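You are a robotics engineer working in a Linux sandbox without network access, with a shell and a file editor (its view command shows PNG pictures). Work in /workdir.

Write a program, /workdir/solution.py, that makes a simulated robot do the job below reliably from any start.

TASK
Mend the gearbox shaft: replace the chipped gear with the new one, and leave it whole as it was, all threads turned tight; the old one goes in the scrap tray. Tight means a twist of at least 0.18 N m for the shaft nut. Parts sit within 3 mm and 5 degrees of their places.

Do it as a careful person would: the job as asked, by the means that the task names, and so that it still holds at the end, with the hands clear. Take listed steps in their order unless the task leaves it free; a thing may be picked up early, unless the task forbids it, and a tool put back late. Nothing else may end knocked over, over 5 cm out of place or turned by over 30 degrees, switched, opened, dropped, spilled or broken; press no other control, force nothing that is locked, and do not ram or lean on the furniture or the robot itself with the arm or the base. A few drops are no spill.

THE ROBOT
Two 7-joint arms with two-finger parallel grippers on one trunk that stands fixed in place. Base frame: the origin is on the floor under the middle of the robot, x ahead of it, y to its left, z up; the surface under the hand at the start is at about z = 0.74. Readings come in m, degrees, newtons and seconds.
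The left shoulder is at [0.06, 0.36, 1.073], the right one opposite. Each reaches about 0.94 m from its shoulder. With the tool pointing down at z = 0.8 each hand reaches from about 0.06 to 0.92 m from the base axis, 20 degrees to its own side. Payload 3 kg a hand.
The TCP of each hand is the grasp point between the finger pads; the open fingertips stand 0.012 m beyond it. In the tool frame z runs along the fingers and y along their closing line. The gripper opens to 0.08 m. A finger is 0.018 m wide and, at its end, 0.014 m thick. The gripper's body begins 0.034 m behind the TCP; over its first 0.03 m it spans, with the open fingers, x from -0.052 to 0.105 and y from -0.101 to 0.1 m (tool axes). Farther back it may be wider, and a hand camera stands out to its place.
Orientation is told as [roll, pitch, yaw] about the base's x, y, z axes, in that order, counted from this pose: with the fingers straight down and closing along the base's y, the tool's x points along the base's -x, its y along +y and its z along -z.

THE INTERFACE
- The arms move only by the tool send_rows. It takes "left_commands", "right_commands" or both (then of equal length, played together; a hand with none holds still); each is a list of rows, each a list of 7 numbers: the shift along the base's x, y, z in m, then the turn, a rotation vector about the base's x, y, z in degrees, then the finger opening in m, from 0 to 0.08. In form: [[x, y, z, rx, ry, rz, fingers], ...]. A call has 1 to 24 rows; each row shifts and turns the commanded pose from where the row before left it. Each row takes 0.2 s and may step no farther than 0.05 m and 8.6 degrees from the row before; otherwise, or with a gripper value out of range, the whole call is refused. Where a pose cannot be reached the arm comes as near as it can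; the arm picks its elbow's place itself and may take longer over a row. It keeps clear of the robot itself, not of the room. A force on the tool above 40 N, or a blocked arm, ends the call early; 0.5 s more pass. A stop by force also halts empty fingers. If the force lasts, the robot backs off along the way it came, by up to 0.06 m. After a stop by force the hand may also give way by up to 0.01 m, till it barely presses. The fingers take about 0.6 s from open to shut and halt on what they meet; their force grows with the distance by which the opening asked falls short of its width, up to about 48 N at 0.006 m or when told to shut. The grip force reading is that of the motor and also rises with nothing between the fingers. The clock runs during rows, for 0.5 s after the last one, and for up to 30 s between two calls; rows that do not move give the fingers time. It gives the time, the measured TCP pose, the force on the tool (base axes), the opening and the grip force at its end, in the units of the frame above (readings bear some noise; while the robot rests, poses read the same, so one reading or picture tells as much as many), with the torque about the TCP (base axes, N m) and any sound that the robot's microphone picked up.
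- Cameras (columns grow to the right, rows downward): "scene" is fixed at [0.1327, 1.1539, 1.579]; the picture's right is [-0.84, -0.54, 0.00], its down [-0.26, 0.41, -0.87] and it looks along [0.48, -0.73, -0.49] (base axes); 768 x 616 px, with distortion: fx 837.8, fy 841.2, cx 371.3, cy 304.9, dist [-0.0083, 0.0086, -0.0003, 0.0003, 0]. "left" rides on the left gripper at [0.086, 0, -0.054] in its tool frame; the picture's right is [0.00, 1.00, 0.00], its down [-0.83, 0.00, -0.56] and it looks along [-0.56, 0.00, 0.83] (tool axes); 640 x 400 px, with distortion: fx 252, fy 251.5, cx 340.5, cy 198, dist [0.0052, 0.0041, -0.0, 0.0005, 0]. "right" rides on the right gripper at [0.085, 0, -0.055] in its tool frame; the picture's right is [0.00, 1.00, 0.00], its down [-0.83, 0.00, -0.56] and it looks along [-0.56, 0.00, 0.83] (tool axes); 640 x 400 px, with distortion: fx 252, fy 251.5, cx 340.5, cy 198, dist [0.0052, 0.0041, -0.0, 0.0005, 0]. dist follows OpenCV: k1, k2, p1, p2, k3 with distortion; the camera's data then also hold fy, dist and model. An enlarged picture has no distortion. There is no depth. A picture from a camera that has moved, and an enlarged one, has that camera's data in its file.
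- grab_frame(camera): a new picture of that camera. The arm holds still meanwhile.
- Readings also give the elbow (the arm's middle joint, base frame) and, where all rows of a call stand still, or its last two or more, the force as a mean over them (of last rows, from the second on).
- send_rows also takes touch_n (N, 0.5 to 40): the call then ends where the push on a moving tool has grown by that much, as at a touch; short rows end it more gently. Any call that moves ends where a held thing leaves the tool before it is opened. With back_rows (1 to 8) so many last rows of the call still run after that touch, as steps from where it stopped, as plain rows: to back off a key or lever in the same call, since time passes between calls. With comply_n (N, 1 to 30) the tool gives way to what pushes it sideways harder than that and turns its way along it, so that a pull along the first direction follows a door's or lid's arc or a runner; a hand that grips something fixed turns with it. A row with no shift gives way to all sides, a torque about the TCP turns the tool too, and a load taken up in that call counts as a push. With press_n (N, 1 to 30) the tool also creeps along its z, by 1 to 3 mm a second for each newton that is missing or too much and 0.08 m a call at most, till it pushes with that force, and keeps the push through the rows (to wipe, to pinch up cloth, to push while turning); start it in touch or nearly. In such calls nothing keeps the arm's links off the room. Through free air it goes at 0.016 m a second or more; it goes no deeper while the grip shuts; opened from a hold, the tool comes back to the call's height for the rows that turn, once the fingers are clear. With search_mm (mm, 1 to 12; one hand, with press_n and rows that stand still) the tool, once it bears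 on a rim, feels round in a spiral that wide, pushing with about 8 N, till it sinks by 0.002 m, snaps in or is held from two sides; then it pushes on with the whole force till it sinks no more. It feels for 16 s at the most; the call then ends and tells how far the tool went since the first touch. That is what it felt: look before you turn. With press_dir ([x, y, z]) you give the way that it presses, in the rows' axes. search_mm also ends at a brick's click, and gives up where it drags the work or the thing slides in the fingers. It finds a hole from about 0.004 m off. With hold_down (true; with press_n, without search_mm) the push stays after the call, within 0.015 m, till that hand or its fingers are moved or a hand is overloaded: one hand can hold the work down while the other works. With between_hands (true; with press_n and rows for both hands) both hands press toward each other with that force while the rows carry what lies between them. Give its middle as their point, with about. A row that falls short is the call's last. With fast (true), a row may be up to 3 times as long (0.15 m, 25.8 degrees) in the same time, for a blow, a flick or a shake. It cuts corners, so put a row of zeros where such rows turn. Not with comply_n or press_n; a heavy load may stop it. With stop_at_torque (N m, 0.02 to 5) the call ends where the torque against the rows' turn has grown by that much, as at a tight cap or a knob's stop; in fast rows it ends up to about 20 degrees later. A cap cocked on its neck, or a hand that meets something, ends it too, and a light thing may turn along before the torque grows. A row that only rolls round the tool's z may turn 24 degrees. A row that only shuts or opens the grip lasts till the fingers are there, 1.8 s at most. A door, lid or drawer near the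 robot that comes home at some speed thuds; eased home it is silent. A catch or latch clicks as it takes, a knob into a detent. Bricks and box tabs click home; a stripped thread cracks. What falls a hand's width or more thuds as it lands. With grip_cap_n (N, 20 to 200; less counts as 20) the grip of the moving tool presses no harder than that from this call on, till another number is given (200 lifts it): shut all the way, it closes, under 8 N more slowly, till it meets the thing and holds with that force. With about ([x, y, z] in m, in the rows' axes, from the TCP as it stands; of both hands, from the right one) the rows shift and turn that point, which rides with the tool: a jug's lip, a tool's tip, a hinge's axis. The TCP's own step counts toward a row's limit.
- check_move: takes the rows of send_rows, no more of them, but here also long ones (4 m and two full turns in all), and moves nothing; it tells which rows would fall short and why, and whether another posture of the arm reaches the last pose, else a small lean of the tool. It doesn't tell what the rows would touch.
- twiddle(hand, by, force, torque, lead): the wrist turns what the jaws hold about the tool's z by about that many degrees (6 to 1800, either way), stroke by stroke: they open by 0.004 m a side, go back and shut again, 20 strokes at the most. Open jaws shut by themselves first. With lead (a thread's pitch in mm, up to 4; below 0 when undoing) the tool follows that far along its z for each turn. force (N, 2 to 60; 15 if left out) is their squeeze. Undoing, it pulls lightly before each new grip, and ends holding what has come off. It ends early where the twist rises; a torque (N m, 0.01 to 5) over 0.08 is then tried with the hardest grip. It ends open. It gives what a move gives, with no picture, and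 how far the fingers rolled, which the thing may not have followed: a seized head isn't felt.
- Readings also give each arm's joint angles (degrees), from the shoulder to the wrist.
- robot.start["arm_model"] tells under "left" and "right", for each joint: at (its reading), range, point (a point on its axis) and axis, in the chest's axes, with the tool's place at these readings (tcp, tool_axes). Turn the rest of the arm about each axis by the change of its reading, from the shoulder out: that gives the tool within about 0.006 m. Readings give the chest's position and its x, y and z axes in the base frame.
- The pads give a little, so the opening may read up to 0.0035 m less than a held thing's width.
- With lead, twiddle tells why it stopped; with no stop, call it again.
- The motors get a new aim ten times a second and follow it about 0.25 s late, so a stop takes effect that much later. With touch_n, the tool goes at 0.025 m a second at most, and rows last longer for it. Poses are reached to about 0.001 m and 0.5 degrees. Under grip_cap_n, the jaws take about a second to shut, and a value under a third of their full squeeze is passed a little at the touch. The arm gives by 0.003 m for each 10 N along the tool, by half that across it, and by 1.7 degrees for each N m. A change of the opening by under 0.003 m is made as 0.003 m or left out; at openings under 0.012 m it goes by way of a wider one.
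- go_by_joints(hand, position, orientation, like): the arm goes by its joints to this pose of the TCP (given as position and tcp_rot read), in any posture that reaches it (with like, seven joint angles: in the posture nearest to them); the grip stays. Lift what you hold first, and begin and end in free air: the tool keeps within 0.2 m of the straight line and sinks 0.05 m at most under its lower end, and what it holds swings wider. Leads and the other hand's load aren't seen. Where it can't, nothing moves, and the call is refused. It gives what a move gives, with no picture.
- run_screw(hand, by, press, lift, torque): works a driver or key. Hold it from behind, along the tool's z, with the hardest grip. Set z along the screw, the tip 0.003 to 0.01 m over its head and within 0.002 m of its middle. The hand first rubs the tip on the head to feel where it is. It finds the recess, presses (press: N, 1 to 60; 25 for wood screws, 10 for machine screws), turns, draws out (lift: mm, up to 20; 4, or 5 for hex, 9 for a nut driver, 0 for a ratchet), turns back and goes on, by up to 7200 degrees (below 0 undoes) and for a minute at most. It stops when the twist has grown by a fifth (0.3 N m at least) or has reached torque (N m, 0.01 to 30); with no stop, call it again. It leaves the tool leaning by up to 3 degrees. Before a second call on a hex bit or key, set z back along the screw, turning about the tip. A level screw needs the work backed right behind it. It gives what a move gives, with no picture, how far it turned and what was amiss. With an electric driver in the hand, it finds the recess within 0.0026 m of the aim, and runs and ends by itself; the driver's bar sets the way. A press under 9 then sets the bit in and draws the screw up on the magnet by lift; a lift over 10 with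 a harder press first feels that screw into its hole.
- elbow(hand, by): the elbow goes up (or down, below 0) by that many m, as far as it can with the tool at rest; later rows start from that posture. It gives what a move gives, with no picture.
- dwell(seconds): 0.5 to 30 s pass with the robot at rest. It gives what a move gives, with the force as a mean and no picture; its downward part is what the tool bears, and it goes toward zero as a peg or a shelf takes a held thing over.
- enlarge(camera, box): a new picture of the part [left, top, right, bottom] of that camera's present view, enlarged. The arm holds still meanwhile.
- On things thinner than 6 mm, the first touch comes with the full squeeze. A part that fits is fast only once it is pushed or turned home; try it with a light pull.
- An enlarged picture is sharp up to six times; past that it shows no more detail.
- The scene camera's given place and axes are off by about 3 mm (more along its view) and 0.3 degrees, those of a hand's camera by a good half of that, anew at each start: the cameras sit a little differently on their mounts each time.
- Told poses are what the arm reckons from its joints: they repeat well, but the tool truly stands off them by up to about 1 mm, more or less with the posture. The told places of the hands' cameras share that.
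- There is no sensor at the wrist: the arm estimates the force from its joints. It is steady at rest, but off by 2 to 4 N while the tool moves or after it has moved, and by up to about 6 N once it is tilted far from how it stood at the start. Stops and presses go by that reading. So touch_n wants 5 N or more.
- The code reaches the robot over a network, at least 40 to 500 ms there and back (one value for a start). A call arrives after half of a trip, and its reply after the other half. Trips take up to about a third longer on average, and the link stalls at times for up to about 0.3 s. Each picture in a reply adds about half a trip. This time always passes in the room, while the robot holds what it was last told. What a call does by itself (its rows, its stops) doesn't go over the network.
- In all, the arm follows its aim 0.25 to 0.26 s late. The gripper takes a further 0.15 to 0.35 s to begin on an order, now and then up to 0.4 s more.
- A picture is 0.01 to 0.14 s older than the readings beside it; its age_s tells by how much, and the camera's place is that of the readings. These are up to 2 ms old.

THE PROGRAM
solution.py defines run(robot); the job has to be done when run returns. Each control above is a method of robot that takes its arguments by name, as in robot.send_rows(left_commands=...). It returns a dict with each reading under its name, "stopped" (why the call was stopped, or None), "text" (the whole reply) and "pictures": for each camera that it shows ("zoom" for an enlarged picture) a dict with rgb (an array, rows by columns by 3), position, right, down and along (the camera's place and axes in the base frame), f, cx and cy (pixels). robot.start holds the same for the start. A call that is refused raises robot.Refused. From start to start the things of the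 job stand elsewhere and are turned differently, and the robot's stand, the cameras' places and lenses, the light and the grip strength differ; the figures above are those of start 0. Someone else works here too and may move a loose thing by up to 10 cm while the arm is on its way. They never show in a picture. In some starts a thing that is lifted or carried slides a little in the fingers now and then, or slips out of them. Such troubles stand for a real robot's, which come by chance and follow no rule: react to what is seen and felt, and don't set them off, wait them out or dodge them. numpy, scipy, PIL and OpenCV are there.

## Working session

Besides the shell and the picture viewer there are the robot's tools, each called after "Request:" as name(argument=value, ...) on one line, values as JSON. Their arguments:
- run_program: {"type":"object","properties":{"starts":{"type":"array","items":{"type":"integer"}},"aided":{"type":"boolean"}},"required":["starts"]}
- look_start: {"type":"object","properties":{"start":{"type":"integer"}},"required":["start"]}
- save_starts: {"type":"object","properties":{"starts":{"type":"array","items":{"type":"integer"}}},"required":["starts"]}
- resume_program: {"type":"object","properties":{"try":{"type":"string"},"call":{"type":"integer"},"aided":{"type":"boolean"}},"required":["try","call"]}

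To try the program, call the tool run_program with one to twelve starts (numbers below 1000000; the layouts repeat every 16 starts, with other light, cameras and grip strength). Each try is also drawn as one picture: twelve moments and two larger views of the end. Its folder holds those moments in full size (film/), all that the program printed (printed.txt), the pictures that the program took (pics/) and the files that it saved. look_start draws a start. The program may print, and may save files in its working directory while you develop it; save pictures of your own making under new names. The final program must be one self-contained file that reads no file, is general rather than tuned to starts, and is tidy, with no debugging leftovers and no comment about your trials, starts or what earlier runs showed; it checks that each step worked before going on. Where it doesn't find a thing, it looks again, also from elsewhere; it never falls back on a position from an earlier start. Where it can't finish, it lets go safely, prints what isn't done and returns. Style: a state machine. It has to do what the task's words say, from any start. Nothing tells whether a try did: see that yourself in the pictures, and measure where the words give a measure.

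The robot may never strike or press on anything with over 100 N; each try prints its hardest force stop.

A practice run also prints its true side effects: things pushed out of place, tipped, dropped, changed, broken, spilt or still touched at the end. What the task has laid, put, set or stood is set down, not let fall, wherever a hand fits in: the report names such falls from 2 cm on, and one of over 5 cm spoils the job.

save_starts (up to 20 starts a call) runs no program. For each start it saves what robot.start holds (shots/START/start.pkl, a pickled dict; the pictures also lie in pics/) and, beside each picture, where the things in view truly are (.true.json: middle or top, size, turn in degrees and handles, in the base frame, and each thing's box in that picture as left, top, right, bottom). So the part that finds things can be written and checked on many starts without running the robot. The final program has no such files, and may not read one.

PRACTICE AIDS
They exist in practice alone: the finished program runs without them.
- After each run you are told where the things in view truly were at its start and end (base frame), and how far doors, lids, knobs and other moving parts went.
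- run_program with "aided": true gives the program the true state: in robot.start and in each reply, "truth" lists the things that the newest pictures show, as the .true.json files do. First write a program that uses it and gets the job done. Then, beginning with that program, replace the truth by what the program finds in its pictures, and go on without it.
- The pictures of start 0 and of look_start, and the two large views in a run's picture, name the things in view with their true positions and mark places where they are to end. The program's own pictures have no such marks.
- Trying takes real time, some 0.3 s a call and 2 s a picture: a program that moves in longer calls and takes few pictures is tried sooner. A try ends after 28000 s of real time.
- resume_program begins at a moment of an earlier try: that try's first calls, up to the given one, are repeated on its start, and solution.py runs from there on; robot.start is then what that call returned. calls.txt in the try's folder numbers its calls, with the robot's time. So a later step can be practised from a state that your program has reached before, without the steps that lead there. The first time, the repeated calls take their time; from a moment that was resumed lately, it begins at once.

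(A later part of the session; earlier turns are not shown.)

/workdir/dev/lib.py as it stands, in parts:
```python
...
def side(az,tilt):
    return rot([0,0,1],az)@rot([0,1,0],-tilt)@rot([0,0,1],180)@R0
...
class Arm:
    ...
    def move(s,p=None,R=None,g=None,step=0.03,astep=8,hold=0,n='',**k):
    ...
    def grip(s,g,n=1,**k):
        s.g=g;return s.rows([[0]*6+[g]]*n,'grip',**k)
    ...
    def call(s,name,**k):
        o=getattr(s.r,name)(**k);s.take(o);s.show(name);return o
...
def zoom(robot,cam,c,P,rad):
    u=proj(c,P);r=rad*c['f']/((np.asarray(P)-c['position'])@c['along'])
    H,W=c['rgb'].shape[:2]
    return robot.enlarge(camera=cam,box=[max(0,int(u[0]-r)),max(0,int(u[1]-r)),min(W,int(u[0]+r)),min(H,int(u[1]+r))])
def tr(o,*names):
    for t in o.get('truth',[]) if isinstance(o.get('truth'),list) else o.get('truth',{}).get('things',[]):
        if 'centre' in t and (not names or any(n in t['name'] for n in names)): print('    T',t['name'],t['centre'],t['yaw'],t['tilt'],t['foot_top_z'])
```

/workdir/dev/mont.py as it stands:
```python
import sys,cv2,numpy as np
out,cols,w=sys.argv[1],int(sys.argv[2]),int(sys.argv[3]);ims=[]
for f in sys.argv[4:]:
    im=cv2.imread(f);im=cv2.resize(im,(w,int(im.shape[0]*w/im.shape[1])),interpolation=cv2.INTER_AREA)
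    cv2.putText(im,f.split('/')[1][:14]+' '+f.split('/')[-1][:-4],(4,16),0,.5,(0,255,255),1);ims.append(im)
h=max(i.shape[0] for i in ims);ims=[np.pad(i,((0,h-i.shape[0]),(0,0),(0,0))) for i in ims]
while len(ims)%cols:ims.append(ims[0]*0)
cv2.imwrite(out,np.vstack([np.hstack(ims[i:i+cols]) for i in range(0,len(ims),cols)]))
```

Request:
resume_program(try="005_start8", call=46, aided=true)

```text
start 8: the program ran to its end; ended at 188 s after 75 calls; force stops 0; side effects: none; picture: runs/008_start8/film.png
truly, at the start (base frame, m): large gear middle [0.77, 0.17, 0.778], turned -90.0 degrees; brass synchro ring middle [0.77, 0.17, 0.785], turned -90.0 degrees; synchro hub middle [0.77, 0.17, 0.795], turned -90.0 degrees; brass synchro ring middle [0.77, 0.17, 0.805], turned -90.0 degrees; new gear middle [0.667, 0.117, 0.751], turned -2.0 degrees; black spacer middle [0.77, 0.17, 0.831], turned -90.0 degrees; small gear middle [0.77, 0.17, 0.849], turned -90.0 degrees; brass synchro ring middle [0.77, 0.17, 0.856], turned -90.0 degrees; synchro hub middle [0.77, 0.17, 0.866], turned -90.0 degrees; ball bearing middle [0.77, 0.17, 0.88], turned -90.0 degrees; shaft nut middle [0.77, 0.17, 0.895], turned -90.0 degrees; chipped gear middle [0.77, 0.17, 0.813], turned -90.0 degrees; scrap tray top [0.82, -0.13, 0.744], turned -90.0 degrees; scrap tray middle [0.82, -0.13, 0.755], turned -90.0 degrees
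truly, at the end (base frame, m): large gear middle [0.77, 0.17, 0.778], turned -90.0 degrees; brass synchro ring middle [0.77, 0.17, 0.785], turned -90.0 degrees; synchro hub middle [0.77, 0.17, 0.795], turned -90.0 degrees; brass synchro ring middle [0.77, 0.17, 0.805], turned -90.0 degrees; new gear middle [0.667, 0.117, 0.751], turned -2.0 degrees; black spacer middle [0.77, 0.17, 0.831], turned -89.0 degrees; small gear middle [0.781, 0.36, 0.751], turned -75.0 degrees; brass synchro ring middle [0.781, 0.361, 0.758], turned -74.0 degrees; synchro hub middle [0.86, 0.37, 0.749], turned -75.0 degrees; ball bearing middle [0.8, 0.449, 0.747], turned -68.0 degrees; shaft nut middle [0.62, 0.3, 0.746], turned 150.0 degrees; chipped gear middle [0.77, 0.17, 0.813], turned -90.0 degrees; scrap tray top [0.82, -0.13, 0.744], turned -90.0 degrees; scrap tray middle [0.82, -0.13, 0.755], turned -90.0 degrees; leaflet middle [1.07, 0.407, 0.873], turned -92.0 degrees
ar: 1']
    T small gear [0.77, 0.17, 0.925] -90.0 0 [0.914, 0.937]
[168.1]  p[0.7772 0.3605 0.9501] e[0.2 0.5 0.1] re[-0.1 -0.2 -0.2] f[ 1.1 -0.7 -1. ] t[ 0.1   0.22 -0.07] o0.0506 g34.8 q[   7.   32.  -12.  117.  -20.  -20. -159.] ['stops so far: 1']
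[170.4]  p[0.7779 0.3596 0.7642] e[ 0.9 -0.4  5.2] re[-0.1 -0.2 -0.2] f[ 2.2 -0.9 -3. ] t[ 0.11  0.12 -0.01] o0.0506 g34.9 q[  -0.   58.    0.  105.   -0.  -33. -180.] ['left hand out of reach, approached as far as the arm can: row 7 (row 7: joint 6 at its end', 'stops so far: 1']
[172.2] set p[0.7789 0.3602 0.7557] e[ 1.9  0.2 11.7] re[ 0.3  0.2 -0.1] f[ 0.8 -0.6 -1.1] t[0.11 0.23 0.07] o0.0506 g35.1 q[   2.   59.   -3.  104.   -2.  -33. -176.] ['left hand out of reach, approached as far as the arm can: row 6 (row 6: joint 6 at its end', 'stops so far: 1']
[173.5] grip p[0.779  0.3598 0.756 ] e[ 2.  -0.2 12. ] re[ 0.3  0.2 -0.1] f[2.2 0.3 0.9] t[0.07 0.24 0.02] o0.0798 g0.0 q[   2.   59.   -3.  104.   -2.  -33. -176.] ['stops so far: 1']
    T small gear [0.781, 0.36, 0.751] -75.0 0 [0.74, 0.762]
[176.0]  p[0.7785 0.3603 0.9618] e[ 1.5  0.3 11.8] re[ 0.3  0.4 -0.1] f[-0.5 -1.1  0.3] t[0.17 0.07 0.01] o0.0798 g0.2 q[   3.   30.   -5.  118.   -8.  -17. -171.] ['stops so far: 1']
115.18137645721436
[178.0] over spacer p[0.7691 0.1706 0.9624] e[ 2.  -0.2 12.4] re[0.4 0.3 0.1] f[ 1.1 -1.1  1.2] t[ 0.13  0.19 -0.05] o0.0798 g0.0 q[  18.   32.   -5.  114.  -10.  -15. -169.] ['stops so far: 1']
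[178.9]  p[0.7689 0.1706 0.937 ] e[ 1.8 -0.2 12. ] re[ 0.3  0.1 -0. ] f[-0.2 -0.8  3.3] t[0.16 0.19 0.04] o0.0798 g0.1 q[  18.   35.   -6.  114.  -10.  -18. -169.] ['stops so far: 1']
    T black spacer [0.77, 0.17, 0.831] -90.0 0 [0.824, 0.838]
[183.6] down p[0.7693 0.1707 0.8525] e[ 2.2 -0.1 12.5] re[ 0.3  0.2 -0. ] f[-0.4 -0.1  3.9] t[ 0.33  0.23 -0.05] o0.0798 g0.1 q[  20.   46.   -8.  109.  -10.  -25. -167.] ['stops so far: 1']
[185.3] grip p[0.7692 0.1704 0.8524] e[ 2.1 -0.4 12.4] re[ 0.3  0.2 -0. ] f[-0.7 -1.3  2.1] t[ 0.31  0.09 -0.03] o0.0297 g35.1 q[  20.   46.   -8.  109.  -10.  -25. -167.] ['stops so far: 1']
    T black spacer [0.77, 0.17, 0.831] -90.0 0 [0.824, 0.838]
[186.9] up p[0.7691 0.1703 0.8566] e[  2.   -0.5 -74.4] re[ 0.1  0.5 -0.1] f[ 3.3 -1.5  1.2] t[-0.09  0.18 -0.42] o0.0219 g34.8 q[  20.   46.   -8.  110.  -10.  -25. -167.] ['stops so far: 1', 'stopped in row 3 (left hand): the force on the tool changed by as much as was asked; the c']
    T black spacer [0.77, 0.17, 0.831] -89.0 0 [0.824, 0.838]
```

```bash
cd /workdir; cut -c1-260 runs/008_start8/printed.txt | head -58 | tail -45; f=($(ls runs/008_start8/pics/*zoom.png)); python3 dev/mont.py v/a.png 4 500 ${f[@]:1}
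```

```text
[117.0] up p[0.7665 0.1702 0.9329] e[-0.6 -0.6 -1.1] re[ 0.   0.1 -0.1] f[-0.2  1.7 -0.2] t[-0.06  0.07 -0.18] o0.0451 g35.2 q[  16.   35.   -2.  114.   -3.  -19. -177.] 
    T ball bearing [0.77, 0.169, 0.922] -90.0 0 [0.914, 0.929]
[120.2]  p[0.7966 0.4493 0.9493] e[-0.4 -0.3 -0.7] re[-0.1  0.1 -0.4] f[-0.5 -0.4  0.7] t[-0.01  0.19 -0.11] o0.0451 g34.4 q[  -5.   34.   -4.  112.  -12.  -16. -168.] 
[122.2]  p[0.7962 0.449  0.7682] e[-0.8 -0.6 -0.8] re[-0.1 -0.  -0.3] f[ 0.9 -0.7  1.8] t[0.07 0.33 0.05] o0.0451 g35.0 q[  -2.   60.   -8.  100.   -8.  -30. -167.] 
[124.3] set p[0.7968 0.449  0.7594] e[-0.2 -0.6  5.4] re[-0.   0.1 -0.3] f[-1.6 -2.8  2. ] t[0.33 0.07 0.12] o0.0451 g34.8 q[  -2.   61.   -8.   99.   -8.  -30. -167.] ['stopped in row 7 (left hand): the force on the tool changed by as much as was asked; the c
[125.6] grip p[0.7967 0.449  0.7593] e[-0.1  0.  -0.1] re[-0.   0.1 -0. ] f[-1.3 -2.8  1.6] t[0.31 0.04 0.1 ] o0.08 g0.0 q[  -2.   61.   -8.   99.   -8.  -30. -167.] 
    T ball bearing [0.8, 0.449, 0.747] -68.0 0 [0.74, 0.755]
[128.1]  p[0.7962 0.4501 0.9495] e[-0.8  0.5 -0.5] re[-0.   0.   0.2] f[ 1.1 -1.2 -0.1] t[0.28 0.09 0.04] o0.08 g0.0 q[  -3.   34.   -8.  112.  -17.  -16. -162.] 
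47.24822640419006
[130.8] over hub p[0.7659 0.1711 0.95  ] e[-1.2  0.3  0. ] re[ 0.  -0.2  0.4] f[0.8 0.6 2.3] t[ 0.08  0.23 -0.16] o0.08 g0.1 q[  20.   33.   -8.  114.  -12.  -18. -166.] 
[131.6]  p[0.7662 0.1707 0.9251] e[-0.9 -0.1  0.1] re[-0.1 -0.3  0.4] f[ 1.3 -1.   1.4] t[0.28 0.22 0.03] o0.08 g0.1 q[  21.   36.   -9.  114.  -12.  -20. -166.] 
    T synchro hub [0.77, 0.17, 0.795] -90.0 0 [0.786, 0.804]
    T synchro hub [0.77, 0.17, 0.866] -90.0 0 [0.857, 0.875]
[135.2] down p[0.7669 0.1709 0.8687] e[-0.2  0.1 -0.3] re[-0.1 -0.2  0.3] f[ 0.1 -2.5  0.8] t[0.29 0.24 0.22] o0.08 g0.0 q[  20.   44.   -7.  111.   -7.  -25. -170.] 
[137.0] grip p[0.7666 0.1708 0.8687] e[-0.5  0.  -0.3] re[ 0.  -0.2  0.4] f[ 1.1 -1.2 -0.4] t[0.22 0.18 0.15] o0.0582 g34.9 q[  20.   44.   -7.  111.   -7.  -25. -170.] 
    T synchro hub [0.77, 0.17, 0.795] -90.0 0 [0.786, 0.804]
    T synchro hub [0.77, 0.17, 0.866] -90.0 0 [0.857, 0.875]
[140.5] up p[0.7662 0.171  0.9257] e[-0.9  0.2 -1.3] re[-0.1 -0.2  0.4] f[ 0.8 -0.2 -2.2] t[ 0.1   0.07 -0.05] o0.0582 g35.2 q[  20.   36.   -7.  114.   -9.  -20. -168.] 
    T synchro hub [0.77, 0.17, 0.795] -90.0 0 [0.786, 0.804]
    T synchro hub [0.769, 0.17, 0.923] -90.0 0 [0.914, 0.932]
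[143.2]  p[0.8558 0.3695 0.9487] e[-1.2 -0.5 -1.3] re[-0.4 -0.2  0.1] f[-0.2 -0.8 -1.5] t[ 0.2   0.18 -0.04] o0.0582 g35.2 q[  -1.   42.   -2.   98.  -17.  -10. -163.] 
[145.3]  p[0.8566 0.3699 0.7619] e[-0.4 -0.1 -0.1] re[-0.1 -0.5  0.2] f[ 0.3 -1.3 -0.6] t[ 0.09  0.13 -0.02] o0.0582 g35.3 q[   3.   67.   -7.   84.  -10.  -22. -165.] 
[146.8] set p[0.8561 0.37   0.7566] e[-0.9  0.   9.6] re[-0.1 -0.3  0.2] f[ 1.  -0.7  0. ] t[ 0.14  0.24 -0.01] o0.0582 g35.0 q[   3.   68.   -7.   83.  -10.  -22. -165.] ['the left forearm leant on something, up to 19 N', 'stops so far: 1', 'stopped in row 5 
[148.0] grip p[0.8563 0.37   0.7571] e[0.2 0.  0.5] re[0. 0. 0.] f[ 1.2 -0.4  2.8] t[ 0.12  0.24 -0.07] o0.08 g0.1 q[   3.   68.   -7.   83.  -10.  -22. -165.] ['stops so far: 1']
    T synchro hub [0.77, 0.17, 0.795] -90.0 0 [0.786, 0.804]
    T synchro hub [0.86, 0.37, 0.749] -75.0 0 [0.74, 0.758]
[150.6]  p[0.8563 0.37   0.9495] e[-0.7  0.  -0.5] re[-0.1 -0.2  0.3] f[ 0.8 -1.1  1.5] t[ 0.14  0.19 -0.12] o0.08 g0.0 q[  -1.   42.   -4.   98.  -19.  -10. -161.] ['stops so far: 1']
76.19947791099548
[153.6] over small p[0.7676 0.1717 0.95  ] e[ 0.5  0.9 -0. ] re[ 0.  -0.2 -0.1] f[2.3 1.1 0.3] t[ 0.05  0.14 -0.13] o0.08 g0.1 q[  19.   33.   -7.  114.  -15.  -18. -164.] ['stops so far: 1']
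[155.2]  p[0.7674 0.1707 0.9248] e[ 0.3 -0.1 -0.2] re[ 0.  -0.2 -0.1] f[1.6 0.8 0.9] t[ 0.08  0.15 -0.08] o0.08 g0.0 q[  20.   36.   -9.  113.  -14.  -20. -164.] ['stops so far: 1']
    T small gear [0.77, 0.17, 0.849] -90.0 0 [0.838, 0.86]
[159.5] down p[0.7674 0.1707 0.8467] e[ 0.3 -0.1 -0.3] re[ 0.  -0.2 -0.1] f[ 0.5 -0.8  0.4] t[0.07 0.   0.13] o0.08 g0.0 q[  21.   47.   -9.  109.  -10.  -27. -166.] ['stops so far: 1']
[161.2] grip p[0.7674 0.1707 0.8468] e[ 0.3 -0.1 -0.2] re[-0.1 -0.2 -0.1] f[ 1.  -0.9  1.1] t[0.09 0.07 0.14] o0.0506 g34.8 q[  21.   47.   -9.  109.  -10.  -27. -166.] ['stops so far: 1']
    T small gear [0.77, 0.17, 0.849] -90.0 0 [0.838, 0.86]
[165.6] up p[0.7677 0.1714 0.9233] e[ 0.6  0.6 -0.7] re[ 0.  -0.1 -0.1] f[ 0.6  0.1 -1.1] t[ 0.15  0.11 -0.06] o0.0506 g35.5 q[  20.   36.   -8.  113.  -14.  -20. -164.] ['stops so far: 1']
    T small gear [0.77, 0.17, 0.925] -90.0 0 [0.914, 0.937]
[168.1]  p[0.7772 0.3605 0.9501] e[0.2 0.5 0.1] re[-0.1 -0.2 -0.2] f[ 1.1 -0.7 -1. ] t[ 0.1   0.22 -0.07] o0.0506 g34.8 q[   7.   32.  -12.  117.  -20.  -20. -159.] ['stops so far: 1']
[170.4]  p[0.7779 0.3596 0.7642] e[ 0.9 -0.4  5.2] re[-0.1 -0.2 -0.2] f[ 2.2 -0.9 -3. ] t[ 0.11  0.12 -0.01] o0.0506 g34.9 q[  -0.   58.    0.  105.   -0.  -33. -180.] ['left hand out of reach, approached as far as the arm can: row 7 (row 7: joint 6 at its end
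[172.2] set p[0.7789 0.3602 0.7557] e[ 1.9  0.2 11.7] re[ 0.3  0.2 -0.1] f[ 0.8 -0.6 -1.1] t[0.11 0.23 0.07] o0.0506 g35.1 q[   2.   59.   -3.  104.   -2.  -33. -176.] ['left hand out of reach, approached as far as the arm can: row 6 (row 6: joint 6 at its end
[173.5] grip p[0.779  0.3598 0.756 ] e[ 2.  -0.2 12. ] re[ 0.3  0.2 -0.1] f[2.2 0.3 0.9] t[0.07 0.24 0.02] o0.0798 g0.0 q[   2.   59.   -3.  104.   -2.  -33. -176.] ['stops so far: 1']
    T small gear [0.781, 0.36, 0.751] -75.0 0 [0.74, 0.762]
[176.0]  p[0.7785 0.3603 0.9618] e[ 1.5  0.3 11.8] re[ 0.3  0.4 -0.1] f[-0.5 -1.1  0.3] t[0.17 0.07 0.01] o0.0798 g0.2 q[   3.   30.   -5.  118.   -8.  -17. -171.] ['stops so far: 1']
115.18137645721436
[178.0] over spacer p[0.7691 0.1706 0.9624] e[ 2.  -0.2 12.4] re[0.4 0.3 0.1] f[ 1.1 -1.1  1.2] t[ 0.13  0.19 -0.05] o0.0798 g0.0 q[  18.   32.   -5.  114.  -10.  -15. -169.] ['stops so far: 1']
[178.9]  p[0.7689 0.1706 0.937 ] e[ 1.8 -0.2 12. ] re[ 0.3  0.1 -0. ] f[-0.2 -0.8  3.3] t[0.16 0.19 0.04] o0.0798 g0.1 q[  18.   35.   -6.  114.  -10.  -18. -169.] ['stops so far: 1']
```

View /workdir/v/a.png

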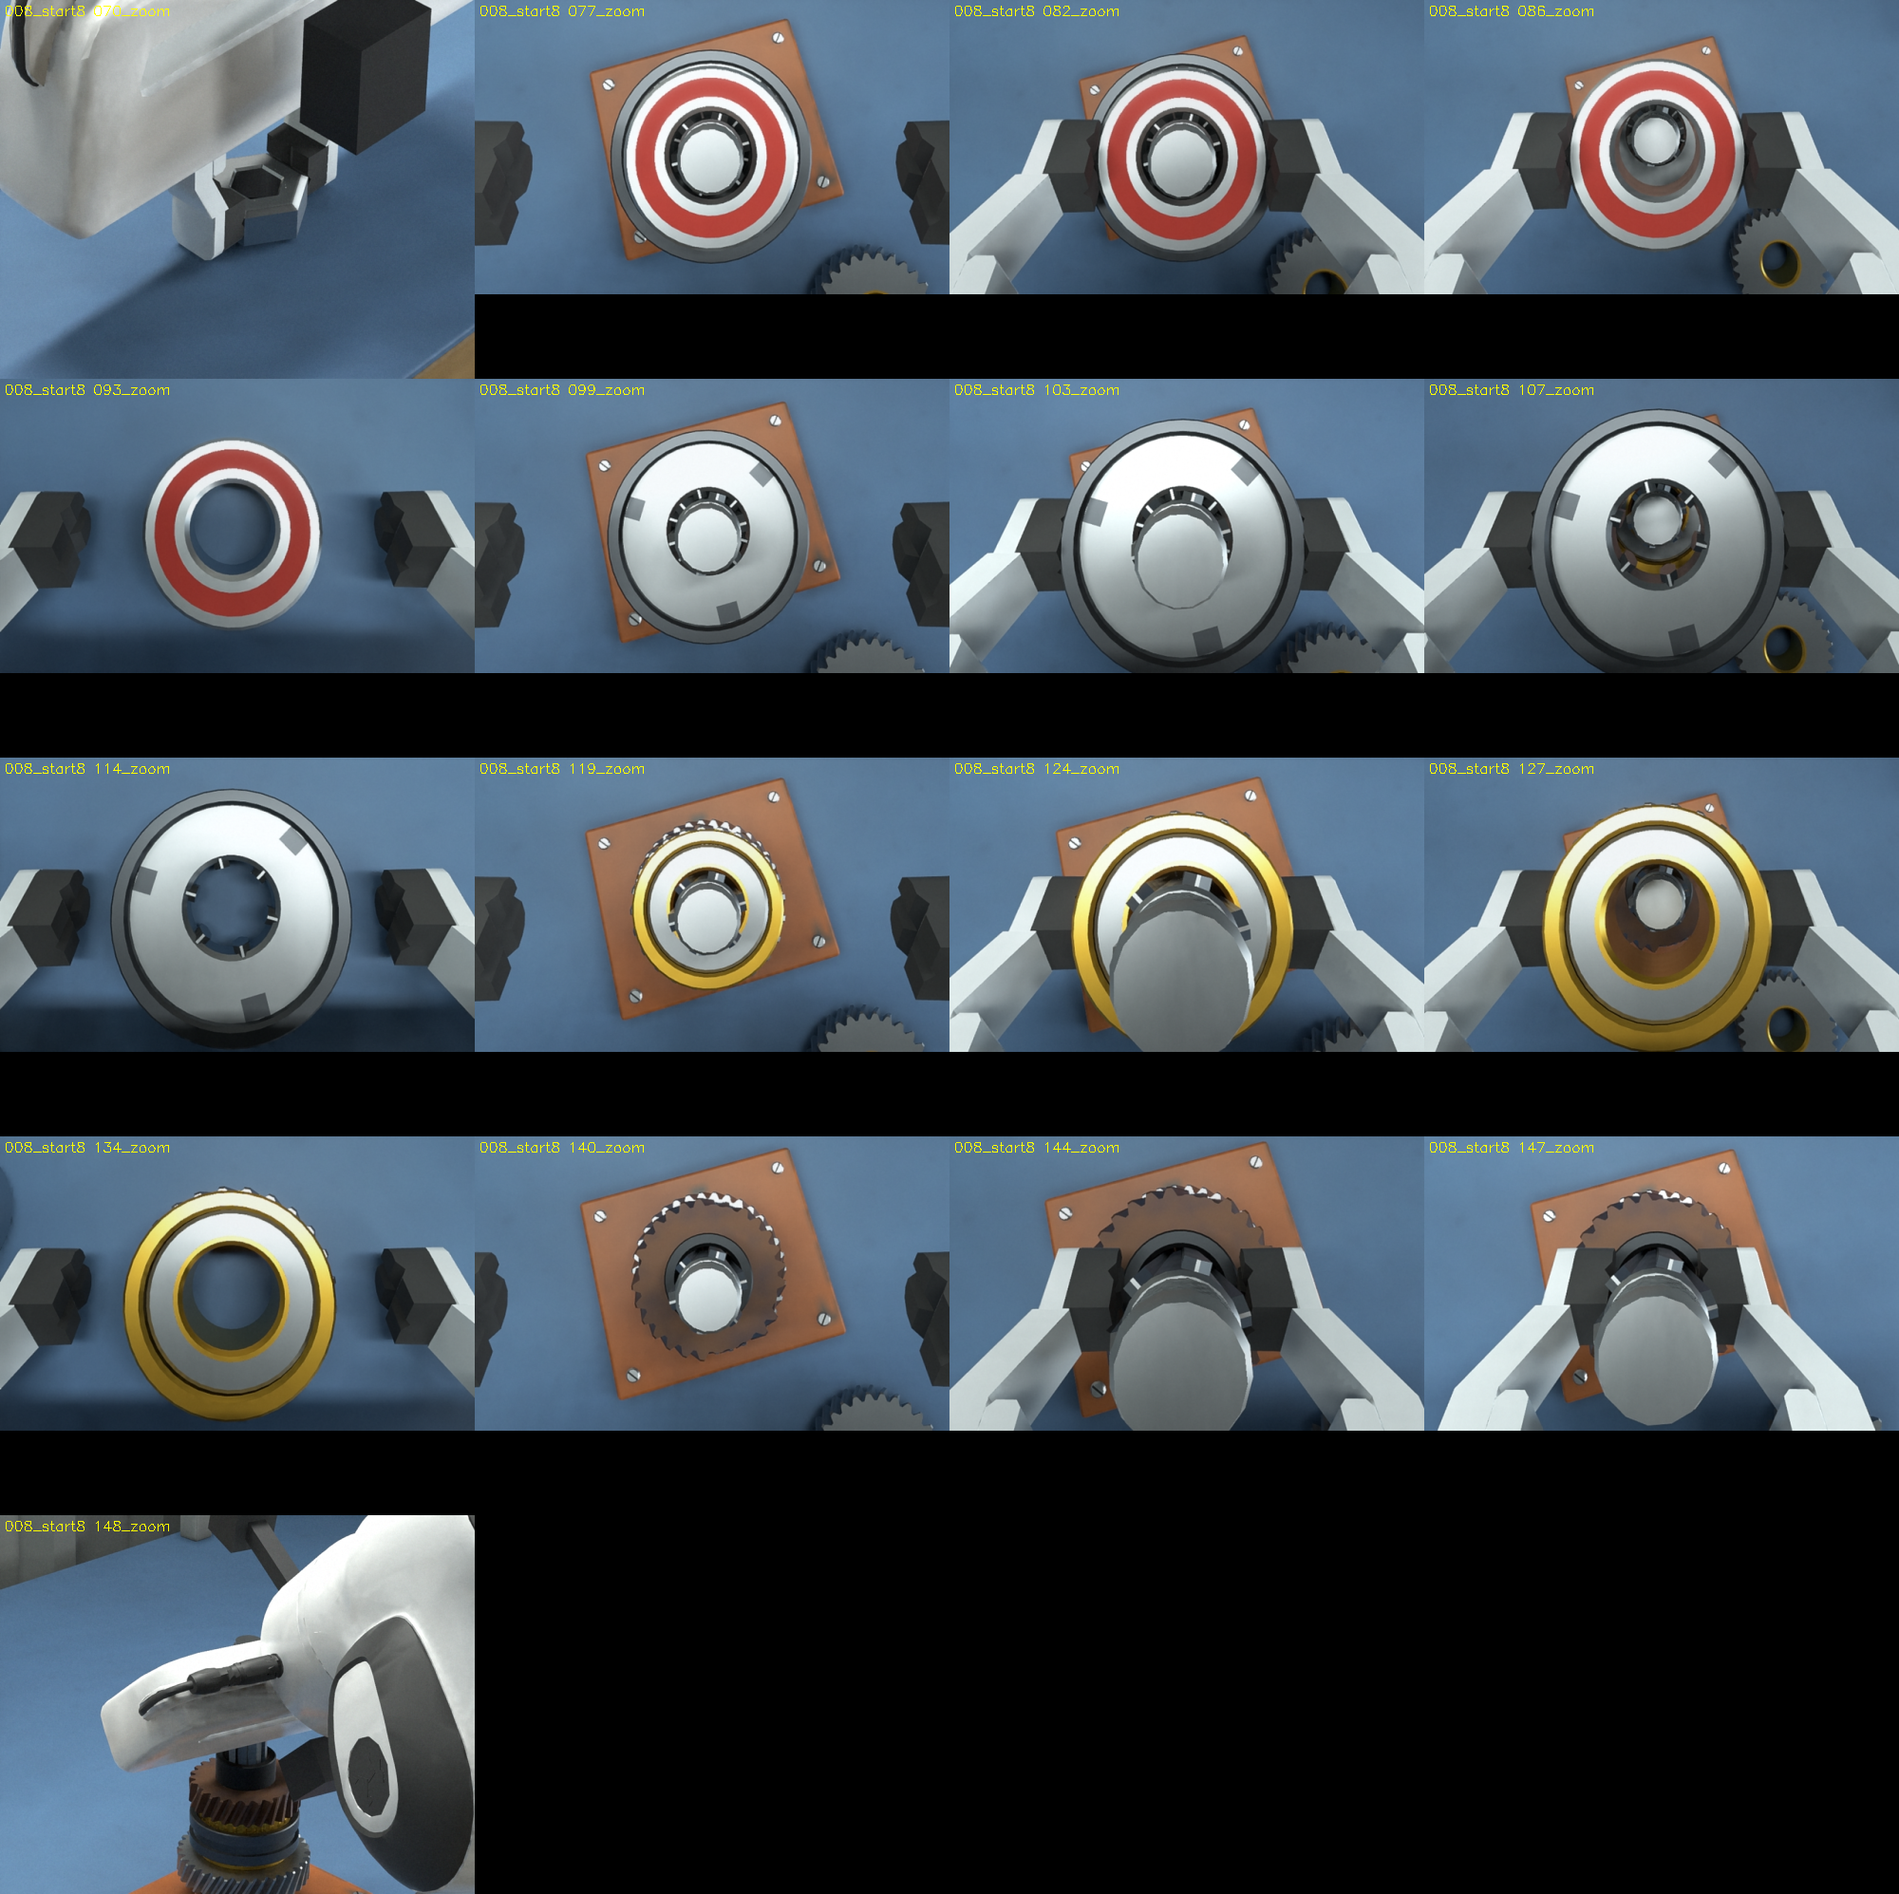

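```bash
cd /workdir; tail -18 runs/008_start8/calls.txt; cat > dev/e4.py <<'E'
def run(robot):
    sc=robot.grab_frame(camera='scene')['pictures']['scene']
    a=Arm(robot,'left')
    S=np.array([.77,.17,0]);SH=np.array([.06,.36,0])
    t=time.time()
    def hz(P,r=.04):
        o=robot.grab_frame(camera='left');return zoom(robot,'left',o['pictures']['left'],P,r)
    T=45
    def pose(P,z,e=0.004):
        d=(P-SH)[:2];az=np.degrees(np.arctan2(d[1],d[0]));d=np.r_[d/np.linalg.norm(d),0]
        return P-e*d+Z*z,side(az,T)
    parts=[('spacer',.840,.824,[.78,.54]),('chipped',.819,.801,[.69,-.02])]
    for n,zg,zf,pk in parts:
        pk=np.r_[pk,0]
        a.move(*pose(S,.95),g=.08,n='over '+n);a.move(*pose(S,.925));
        tr(hz(S+Z*.89),n)
        o=a.move(*pose(S,zg),step=.005,touch_n=8,n='down')
        if o['stopped']:
            zoom(robot,'scene',sc,S+Z*.87,.1);return
        a.move(*pose(S,zg,-.008),step=.001,touch_n=6,n='probe')
        a.move(*pose(S,zg),step=.002)
        a.grip(0)
        tr(hz(S+Z*zg),n)
        o=a.move(*pose(S,zg+.915-zf),step=.005,touch_n=25,n='up')
        tr(hz(a.p),n)
        if o['stopped']:
            zoom(robot,'scene',sc,S+Z*.87,.1);return
        a.move(*pose(pk,.95));a.move(*pose(pk,.75+zg-zf));a.move(*pose(pk,.735+zg-zf),step=.002,touch_n=6,n='set')
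        a.grip(.08)
        tr(hz(a.p),n)
        a.move(*pose(pk,.95))
        print(time.time()-t)
    a.move(*pose(S,.95));a.move(*pose(S,.925));hz(S+Z*.89,.025)
    a.move([.6,.3,1.15],side(0,0))
    tr(zoom(robot,'scene',sc,S+Z*.86,.06))
    zoom(robot,'scene',sc,S+Z*.885,.025)
    robot.grab_frame(camera='scene')
    a.call('dwell',seconds=.5)
E
cat dev/lib.py dev/e4.py > solution.py
```

```text
104 170.4 s send_rows
105 172.2 s send_rows
106 173.5 s send_rows
107 173.6 s grab_frame
108 173.9 s enlarge
109 176.0 s send_rows
110 178.0 s send_rows
111 178.9 s send_rows
112 179.0 s grab_frame
113 179.3 s enlarge
114 183.6 s send_rows
115 185.3 s send_rows
116 185.4 s grab_frame
117 185.7 s enlarge
118 186.9 s send_rows
119 187.1 s grab_frame
120 187.3 s enlarge
121 187.6 s enlarge
```

Request:
resume_program(try="008_start8", call=110, aided=true)

```text
start 8: the program ran to its end; ended at 248 s after 50 calls; force stops 0; side effects: none; picture: runs/009_start8/film.png
truly, at the start (base frame, m): large gear middle [0.77, 0.17, 0.778], turned -90.0 degrees; brass synchro ring middle [0.77, 0.17, 0.785], turned -90.0 degrees; synchro hub middle [0.77, 0.17, 0.795], turned -90.0 degrees; brass synchro ring middle [0.77, 0.17, 0.805], turned -90.0 degrees; new gear middle [0.667, 0.117, 0.751], turned -2.0 degrees; black spacer middle [0.77, 0.17, 0.831], turned -90.0 degrees; small gear middle [0.77, 0.17, 0.849], turned -90.0 degrees; brass synchro ring middle [0.77, 0.17, 0.856], turned -90.0 degrees; synchro hub middle [0.77, 0.17, 0.866], turned -90.0 degrees; ball bearing middle [0.77, 0.17, 0.88], turned -90.0 degrees; shaft nut middle [0.77, 0.17, 0.895], turned -90.0 degrees; chipped gear middle [0.77, 0.17, 0.813], turned -90.0 degrees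; scrap tray top [0.82, -0.13, 0.744], turned -90.0 degrees; scrap tray middle [0.82, -0.13, 0.755], turned -90.0 degrees
truly, at the end (base frame, m): large gear middle [0.77, 0.17, 0.778], turned -90.0 degrees; brass synchro ring middle [0.77, 0.17, 0.785], turned -90.0 degrees; synchro hub middle [0.691, -0.021, 0.749], turned -109.0 degrees; brass synchro ring middle [0.691, -0.02, 0.759], turned -108.0 degrees; new gear middle [0.667, 0.117, 0.751], turned -2.0 degrees; black spacer middle [0.781, 0.54, 0.747], turned -61.0 degrees; small gear middle [0.781, 0.36, 0.751], turned -75.0 degrees; brass synchro ring middle [0.781, 0.361, 0.758], turned -74.0 degrees; synchro hub middle [0.86, 0.37, 0.749], turned -75.0 degrees; ball bearing middle [0.8, 0.449, 0.747], turned -68.0 degrees; shaft nut middle [0.62, 0.3, 0.746], turned 150.0 degrees; chipped gear middle [0.691, -0.021, 0.766], turned -106.0 degrees; scrap tray top [0.82, -0.13, 0.744], turned -90.0 degrees; scrap tray middle [0.82, -0.13, 0.755], turned -90.0 degrees
]
[235.0]  p[ 0.687  -0.0186  0.7723] e[ 0.4 -0.7  4.3] re[ 0.3 -0.1  0.1] f[ 0.9 -1.1  5.1] t[ 0.08  0.2  -0.17] o0.0575 g35.5 q[  41.   57.  -16.  102.  -21.  -24. -151.] ['stops so far: 1']
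[236.3] set p[ 0.6861 -0.0177  0.7721] e[-0.5  0.2 19.1] re[ 0.3 -0.1  0.1] f[0.6 0.5 0.3] t[ 0.14  0.21 -0.1 ] o0.0575 g34.7 q[  41.   57.  -16.  102.  -21.  -25. -151.] ['stops so far: 1', 'stopped in row 3 (left hand): the force on the tool changed by as much as was asked; the c']
[237.6] grip p[ 0.6865 -0.0181  0.7719] e[ 0.4 -0.4 -0.2] re[0. 0. 0.] f[1.6 0.3 3.6] t[ 0.06  0.27 -0.16] o0.0796 g0.0 q[  41.   57.  -16.  102.  -21.  -25. -151.] ['stops so far: 1']
    T chipped gear [0.691, -0.021, 0.766] -106.0 0 [0.755, 0.777]
[239.9]  p[ 0.6865 -0.0181  0.9496] e[-0.1 -0.2 -0.4] re[-0.   0.1  0.2] f[ 1.1 -1.9  0.6] t[0.25 0.04 0.04] o0.0796 g0.1 q[  30.   32.   -5.  111.  -34.   -9. -148.] ['stops so far: 1']
77.01622152328491
[242.0]  p[0.7663 0.1707 0.9501] e[ 0.2 -0.3  0.1] re[-0.2  0.2 -0.1] f[ 1.2 -1.2 -0.3] t[ 0.31  0.03 -0.08] o0.0796 g0.1 q[  13.   32.   -4.  111.  -37.   -9. -146.] ['stops so far: 1']
[242.9]  p[0.7673 0.1711 0.9257] e[1.2 0.1 0.7] re[-0.2  0.1 -0.1] f[-0.2  0.   2.4] t[ 0.17  0.07 -0.17] o0.0796 g0.1 q[  16.   35.   -8.  110.  -36.  -12. -145.] ['stops so far: 1']
[246.3]  p[0.6001 0.2998 1.1498] e[ 0.1 -0.2 -0.2] re[-0.2 -0.   0.2] f[-1.6  1.1  1.3] t[-0.04 -0.11 -0.15] o0.0796 g0.1 q[ -20.   -4.   26.  111.    2.   72. -175.] ['stops so far: 1']
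    T large gear [0.77, 0.17, 0.778] -90.0 0 [0.767, 0.789]
    T brass synchro ring [0.77, 0.17, 0.785] -90.0 0 [0.781, 0.789]
    T synchro hub [0.691, -0.021, 0.749] -109.0 0 [0.74, 0.758]
    T brass synchro ring [0.691, -0.02, 0.759] -108.0 0 [0.755, 0.763]
    T new gear [0.667, 0.117, 0.751] -2.0 0 [0.74, 0.762]
    T black spacer [0.781, 0.54, 0.747] -61.0 0 [0.74, 0.754]
    T small gear [0.781, 0.36, 0.751] -75.0 0 [0.74, 0.762]
    T brass synchro ring [0.781, 0.361, 0.758] -74.0 0 [0.754, 0.762]
    T synchro hub [0.86, 0.37, 0.749] -75.0 0 [0.74, 0.758]
    T ball bearing [0.8, 0.449, 0.747] -68.0 0 [0.74, 0.755]
    T shaft nut [0.62, 0.3, 0.746] 150.0 0 [0.74, 0.753]
    T chipped gear [0.691, -0.021, 0.766] -106.0 0 [0.755, 0.777]
    T scrap tray [0.82, -0.13, 0.755] -90.0 0 [0.74, 0.77]
[248.3] dwell p[0.6005 0.2998 1.1499] e[ 0.5 -0.2 -0.1] re[-0.2 -0.   0.2] f[-1.8  0.7  0.5] t[ 0.   -0.14 -0.14] o0.0796 g0.1 q[ -20.   -4.   25.  111.    2.   72. -175.] ['stops so far: 1']
```

```bash
cd /workdir; cut -c1-230 runs/009_start8/printed.txt | head -36; f=($(ls runs/009_start8/pics/*zoom.png)); python3 dev/mont.py v/a.png 4 480 ${f[@]}
```

```text
[179.1] over spacer p[0.7656 0.1706 0.9501] e[-0.5 -0.4  0.1] re[-0.2  0.2 -0. ] f[0.6 0.1 2.2] t[ 0.06  0.14 -0.16] o0.0798 g0.0 q[  14.   31.   -2.  114.  -12.  -10. -168.] ['stops so far: 1']
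[180.0]  p[0.7663 0.1716 0.9249] e[ 0.2  0.6 -0.1] re[-0.3  0.1 -0. ] f[-0.5 -0.9  2. ] t[0.15 0.04 0.1 ] o0.0798 g0.1 q[  15.   34.   -3.  113.  -12.  -12. -168.] ['stops so far: 1']
    T black spacer [0.77, 0.17, 0.831] -90.0 0 [0.824, 0.838]
[184.9] down p[0.7662 0.1707 0.8402] e[ 0.1 -0.3  0.2] re[-0.3  0.1 -0. ] f[ 0.4 -0.2  2.9] t[0.25 0.17 0.03] o0.0798 g0.1 q[  18.   46.   -6.  109.  -12.  -20. -166.] ['stops so far: 1']
[187.9] probe p[0.773  0.1692 0.8409] e[-4.7  1.3  0.9] re[-0.3  0.1 -0. ] f[-1.8 -0.1  2.7] t[0.19 0.02 0.1 ] o0.0798 g0.0 q[  18.   46.   -6.  107.  -12.  -19. -166.] ['stops so far: 1', 'stopped in row 12 (left hand): the force
[189.3]  p[0.7665 0.1717 0.8391] e[ 0.4  0.7 -0.9] re[-0.3  0.1  0.1] f[ 0.6 -1.3  1.8] t[0.35 0.07 0.13] o0.0798 g0.0 q[  18.   46.   -6.  108.  -12.  -20. -166.] ['stops so far: 1']
[190.8] grip p[0.7664 0.1714 0.8396] e[ 0.3  0.4 -0.4] re[ 0.  -0.2 -0. ] f[ 0.4 -1.3  1.6] t[0.23 0.03 0.05] o0.0304 g35.0 q[  19.   46.   -7.  109.  -12.  -20. -166.] ['stops so far: 1']
    T black spacer [0.77, 0.17, 0.831] -90.0 0 [0.824, 0.838]
[195.7] up p[0.7665 0.1711 0.9305] e[ 0.4  0.1 -0.5] re[ 0.  -0.2 -0. ] f[-0.6 -0.5  0. ] t[ 0.22  0.   -0.11] o0.0301 g34.9 q[  16.   34.   -4.  113.  -17.  -12. -164.] ['stops so far: 1']
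    T black spacer [0.77, 0.17, 0.922] -90.0 0 [0.915, 0.929]
[199.4]  p[0.777  0.5396 0.9506] e[0.9 0.6 0.6] re[-0.  -0.2  0.1] f[ 1.1 -1.6  0.1] t[ 0.25  0.12 -0.07] o0.0301 g35.1 q[ -15.   32.   -3.  110.  -26.   -9. -156.] ['stops so far: 1']
[201.5]  p[0.7772 0.5393 0.7666] e[1.1 0.3 0.6] re[ 0.  -0.3 -0. ] f[ 1.3 -0.8  0.6] t[ 0.13  0.24 -0.08] o0.0301 g34.7 q[  -6.   58.  -15.   99.  -21.  -24. -152.] ['stops so far: 1']
[203.9] set p[0.7773 0.5392 0.756 ] e[1.2 0.2 5. ] re[ 0.  -0.2  0.1] f[ 1.4 -1.   0.7] t[ 0.16  0.17 -0.11] o0.0301 g34.9 q[  -5.   60.  -15.   98.  -20.  -25. -151.] ['stops so far: 1', 'stopped in row 8 (left hand): the force o
[205.5] grip p[0.7773 0.5393 0.756 ] e[0.  0.1 0. ] re[0. 0. 0.] f[ 1.6 -0.9  0.4] t[ 0.16  0.16 -0.12] o0.08 g0.1 q[  -5.   60.  -15.   98.  -20.  -25. -151.] ['stops so far: 1']
    T black spacer [0.781, 0.54, 0.747] -61.0 0 [0.74, 0.754]
[208.1]  p[0.7754 0.539  0.949 ] e[-0.7 -0.  -1. ] re[-0.2  0.2  0. ] f[0.6 0.9 1.6] t[ 0.05  0.16 -0.08] o0.08 g0.1 q[ -16.   32.   -3.  110.  -34.   -8. -148.] ['stops so far: 1']
29.189120054244995
[211.5] over chipped p[0.7653 0.1708 0.9498] e[-0.8 -0.2 -0.2] re[-0.2  0.1 -0.2] f[ 1.7 -0.6  1.3] t[ 0.05  0.22 -0.07] o0.08 g0.0 q[  14.   31.   -3.  112.  -26.  -10. -156.] ['stops so far: 1']
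[212.5]  p[0.7652 0.1713 0.9242] e[-0.9  0.3 -0.8] re[-0.2 -0.1 -0.2] f[2.5 0.  1.4] t[ 0.11  0.35 -0.08] o0.08 g0.1 q[  16.   35.   -6.  112.  -26.  -13. -155.] ['stops so far: 1']
    T chipped gear [0.77, 0.17, 0.813] -90.0 0 [0.801, 0.824]
[218.0] down p[0.7654 0.1711 0.8196] e[-0.7  0.1  0.6] re[-0.2 -0.1 -0.2] f[-0.2  0.3  2.7] t[0.06 0.17 0.12] o0.08 g0.1 q[  22.   49.  -13.  106.  -22.  -22. -153.] ['stops so far: 1']
[221.1] probe p[0.7734 0.17   0.8194] e[-4.3  2.1  0.4] re[-0.2 -0.1 -0.2] f[1.4 1.4 1.6] t[ 0.    0.12 -0.15] o0.08 g0.0 q[  21.   50.  -12.  104.  -23.  -21. -153.] ['stops so far: 1', 'stopped in row 12 (left hand): the force o
[222.6]  p[0.7666 0.1705 0.8187] e[ 0.5 -0.5 -0.3] re[ 0.1  0.3 -0.1] f[-0.4  0.   0.5] t[ 0.14 -0.14 -0.04] o0.08 g0.1 q[  22.   49.  -13.  106.  -22.  -21. -153.] ['stops so far: 1']
[224.6] grip p[0.7661 0.1707 0.8186] e[-0.  -0.3 -0.4] re[0.1 0.3 0.3] f[ 1.6 -0.8  1.2] t[ 0.21 -0.01 -0.06] o0.0575 g34.5 q[  23.   49.  -14.  106.  -22.  -21. -153.] ['stops so far: 1']
    T chipped gear [0.77, 0.17, 0.813] -90.0 0 [0.801, 0.824]
[230.3] up p[0.7668 0.1707 0.9341] e[ 0.7 -0.3  1.1] re[0.1 0.3 0.3] f[-1.2  0.1 -4. ] t[ 0.19  0.11 -0.04] o0.0575 g35.1 q[  16.   34.   -6.  111.  -30.  -11. -151.] ['stops so far: 1']
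    T chipped gear [0.771, 0.169, 0.928] -90.0 0 [0.916, 0.939]
[232.9]  p[ 0.687  -0.0181  0.9506] e[ 0.4 -0.2  0.6] re[0.6 0.1 0.1] f[ 1.4 -0.8 -3.6] t[ 0.13  0.15 -0.08] o0.0575 g34.9 q[  30.   32.   -5.  111.  -34.   -8. -148.] ['stops so far: 1']
[235.0]  p[ 0.687  -0.0186  0.7723] e[ 0.4 -0.7  4.3] re[ 0.3 -0.1  0.1] f[ 0.9 -1.1  5.1] t[ 0.08  0.2  -0.17] o0.0575 g35.5 q[  41.   57.  -16.  102.  -21.  -24. -151.] ['stops so far: 1']
[236.3] set p[ 0.6861 -0.0177  0.7721] e[-0.5  0.2 19.1] re[ 0.3 -0.1  0.1] f[0.6 0.5 0.3] t[ 0.14  0.21 -0.1 ] o0.0575 g34.7 q[  41.   57.  -16.  102.  -21.  -25. -151.] ['stops so far: 1', 'stopped in row 3 (left hand): the forc
[237.6] grip p[ 0.6865 -0.0181  0.7719] e[ 0.4 -0.4 -0.2] re[0. 0. 0.] f[1.6 0.3 3.6] t[ 0.06  0.27 -0.16] o0.0796 g0.0 q[  41.   57.  -16.  102.  -21.  -25. -151.] ['stops so far: 1']
    T chipped gear [0.691, -0.021, 0.766] -106.0 0 [0.755, 0.777]
[239.9]  p[ 0.6865 -0.0181  0.9496] e[-0.1 -0.2 -0.4] re[-0.   0.1  0.2] f[ 1.1 -1.9  0.6] t[0.25 0.04 0.04] o0.0796 g0.1 q[  30.   32.   -5.  111.  -34.   -9. -148.] ['stops so far: 1']
77.01622152328491
[242.0]  p[0.7663 0.1707 0.9501] e[ 0.2 -0.3  0.1] re[-0.2  0.2 -0.1] f[ 1.2 -1.2 -0.3] t[ 0.31  0.03 -0.08] o0.0796 g0.1 q[  13.   32.   -4.  111.  -37.   -9. -146.] ['stops so far: 1']
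[242.9]  p[0.7673 0.1711 0.9257] e[1.2 0.1 0.7] re[-0.2  0.1 -0.1] f[-0.2  0.   2.4] t[ 0.17  0.07 -0.17] o0.0796 g0.1 q[  16.   35.   -8.  110.  -36.  -12. -145.] ['stops so far: 1']
```

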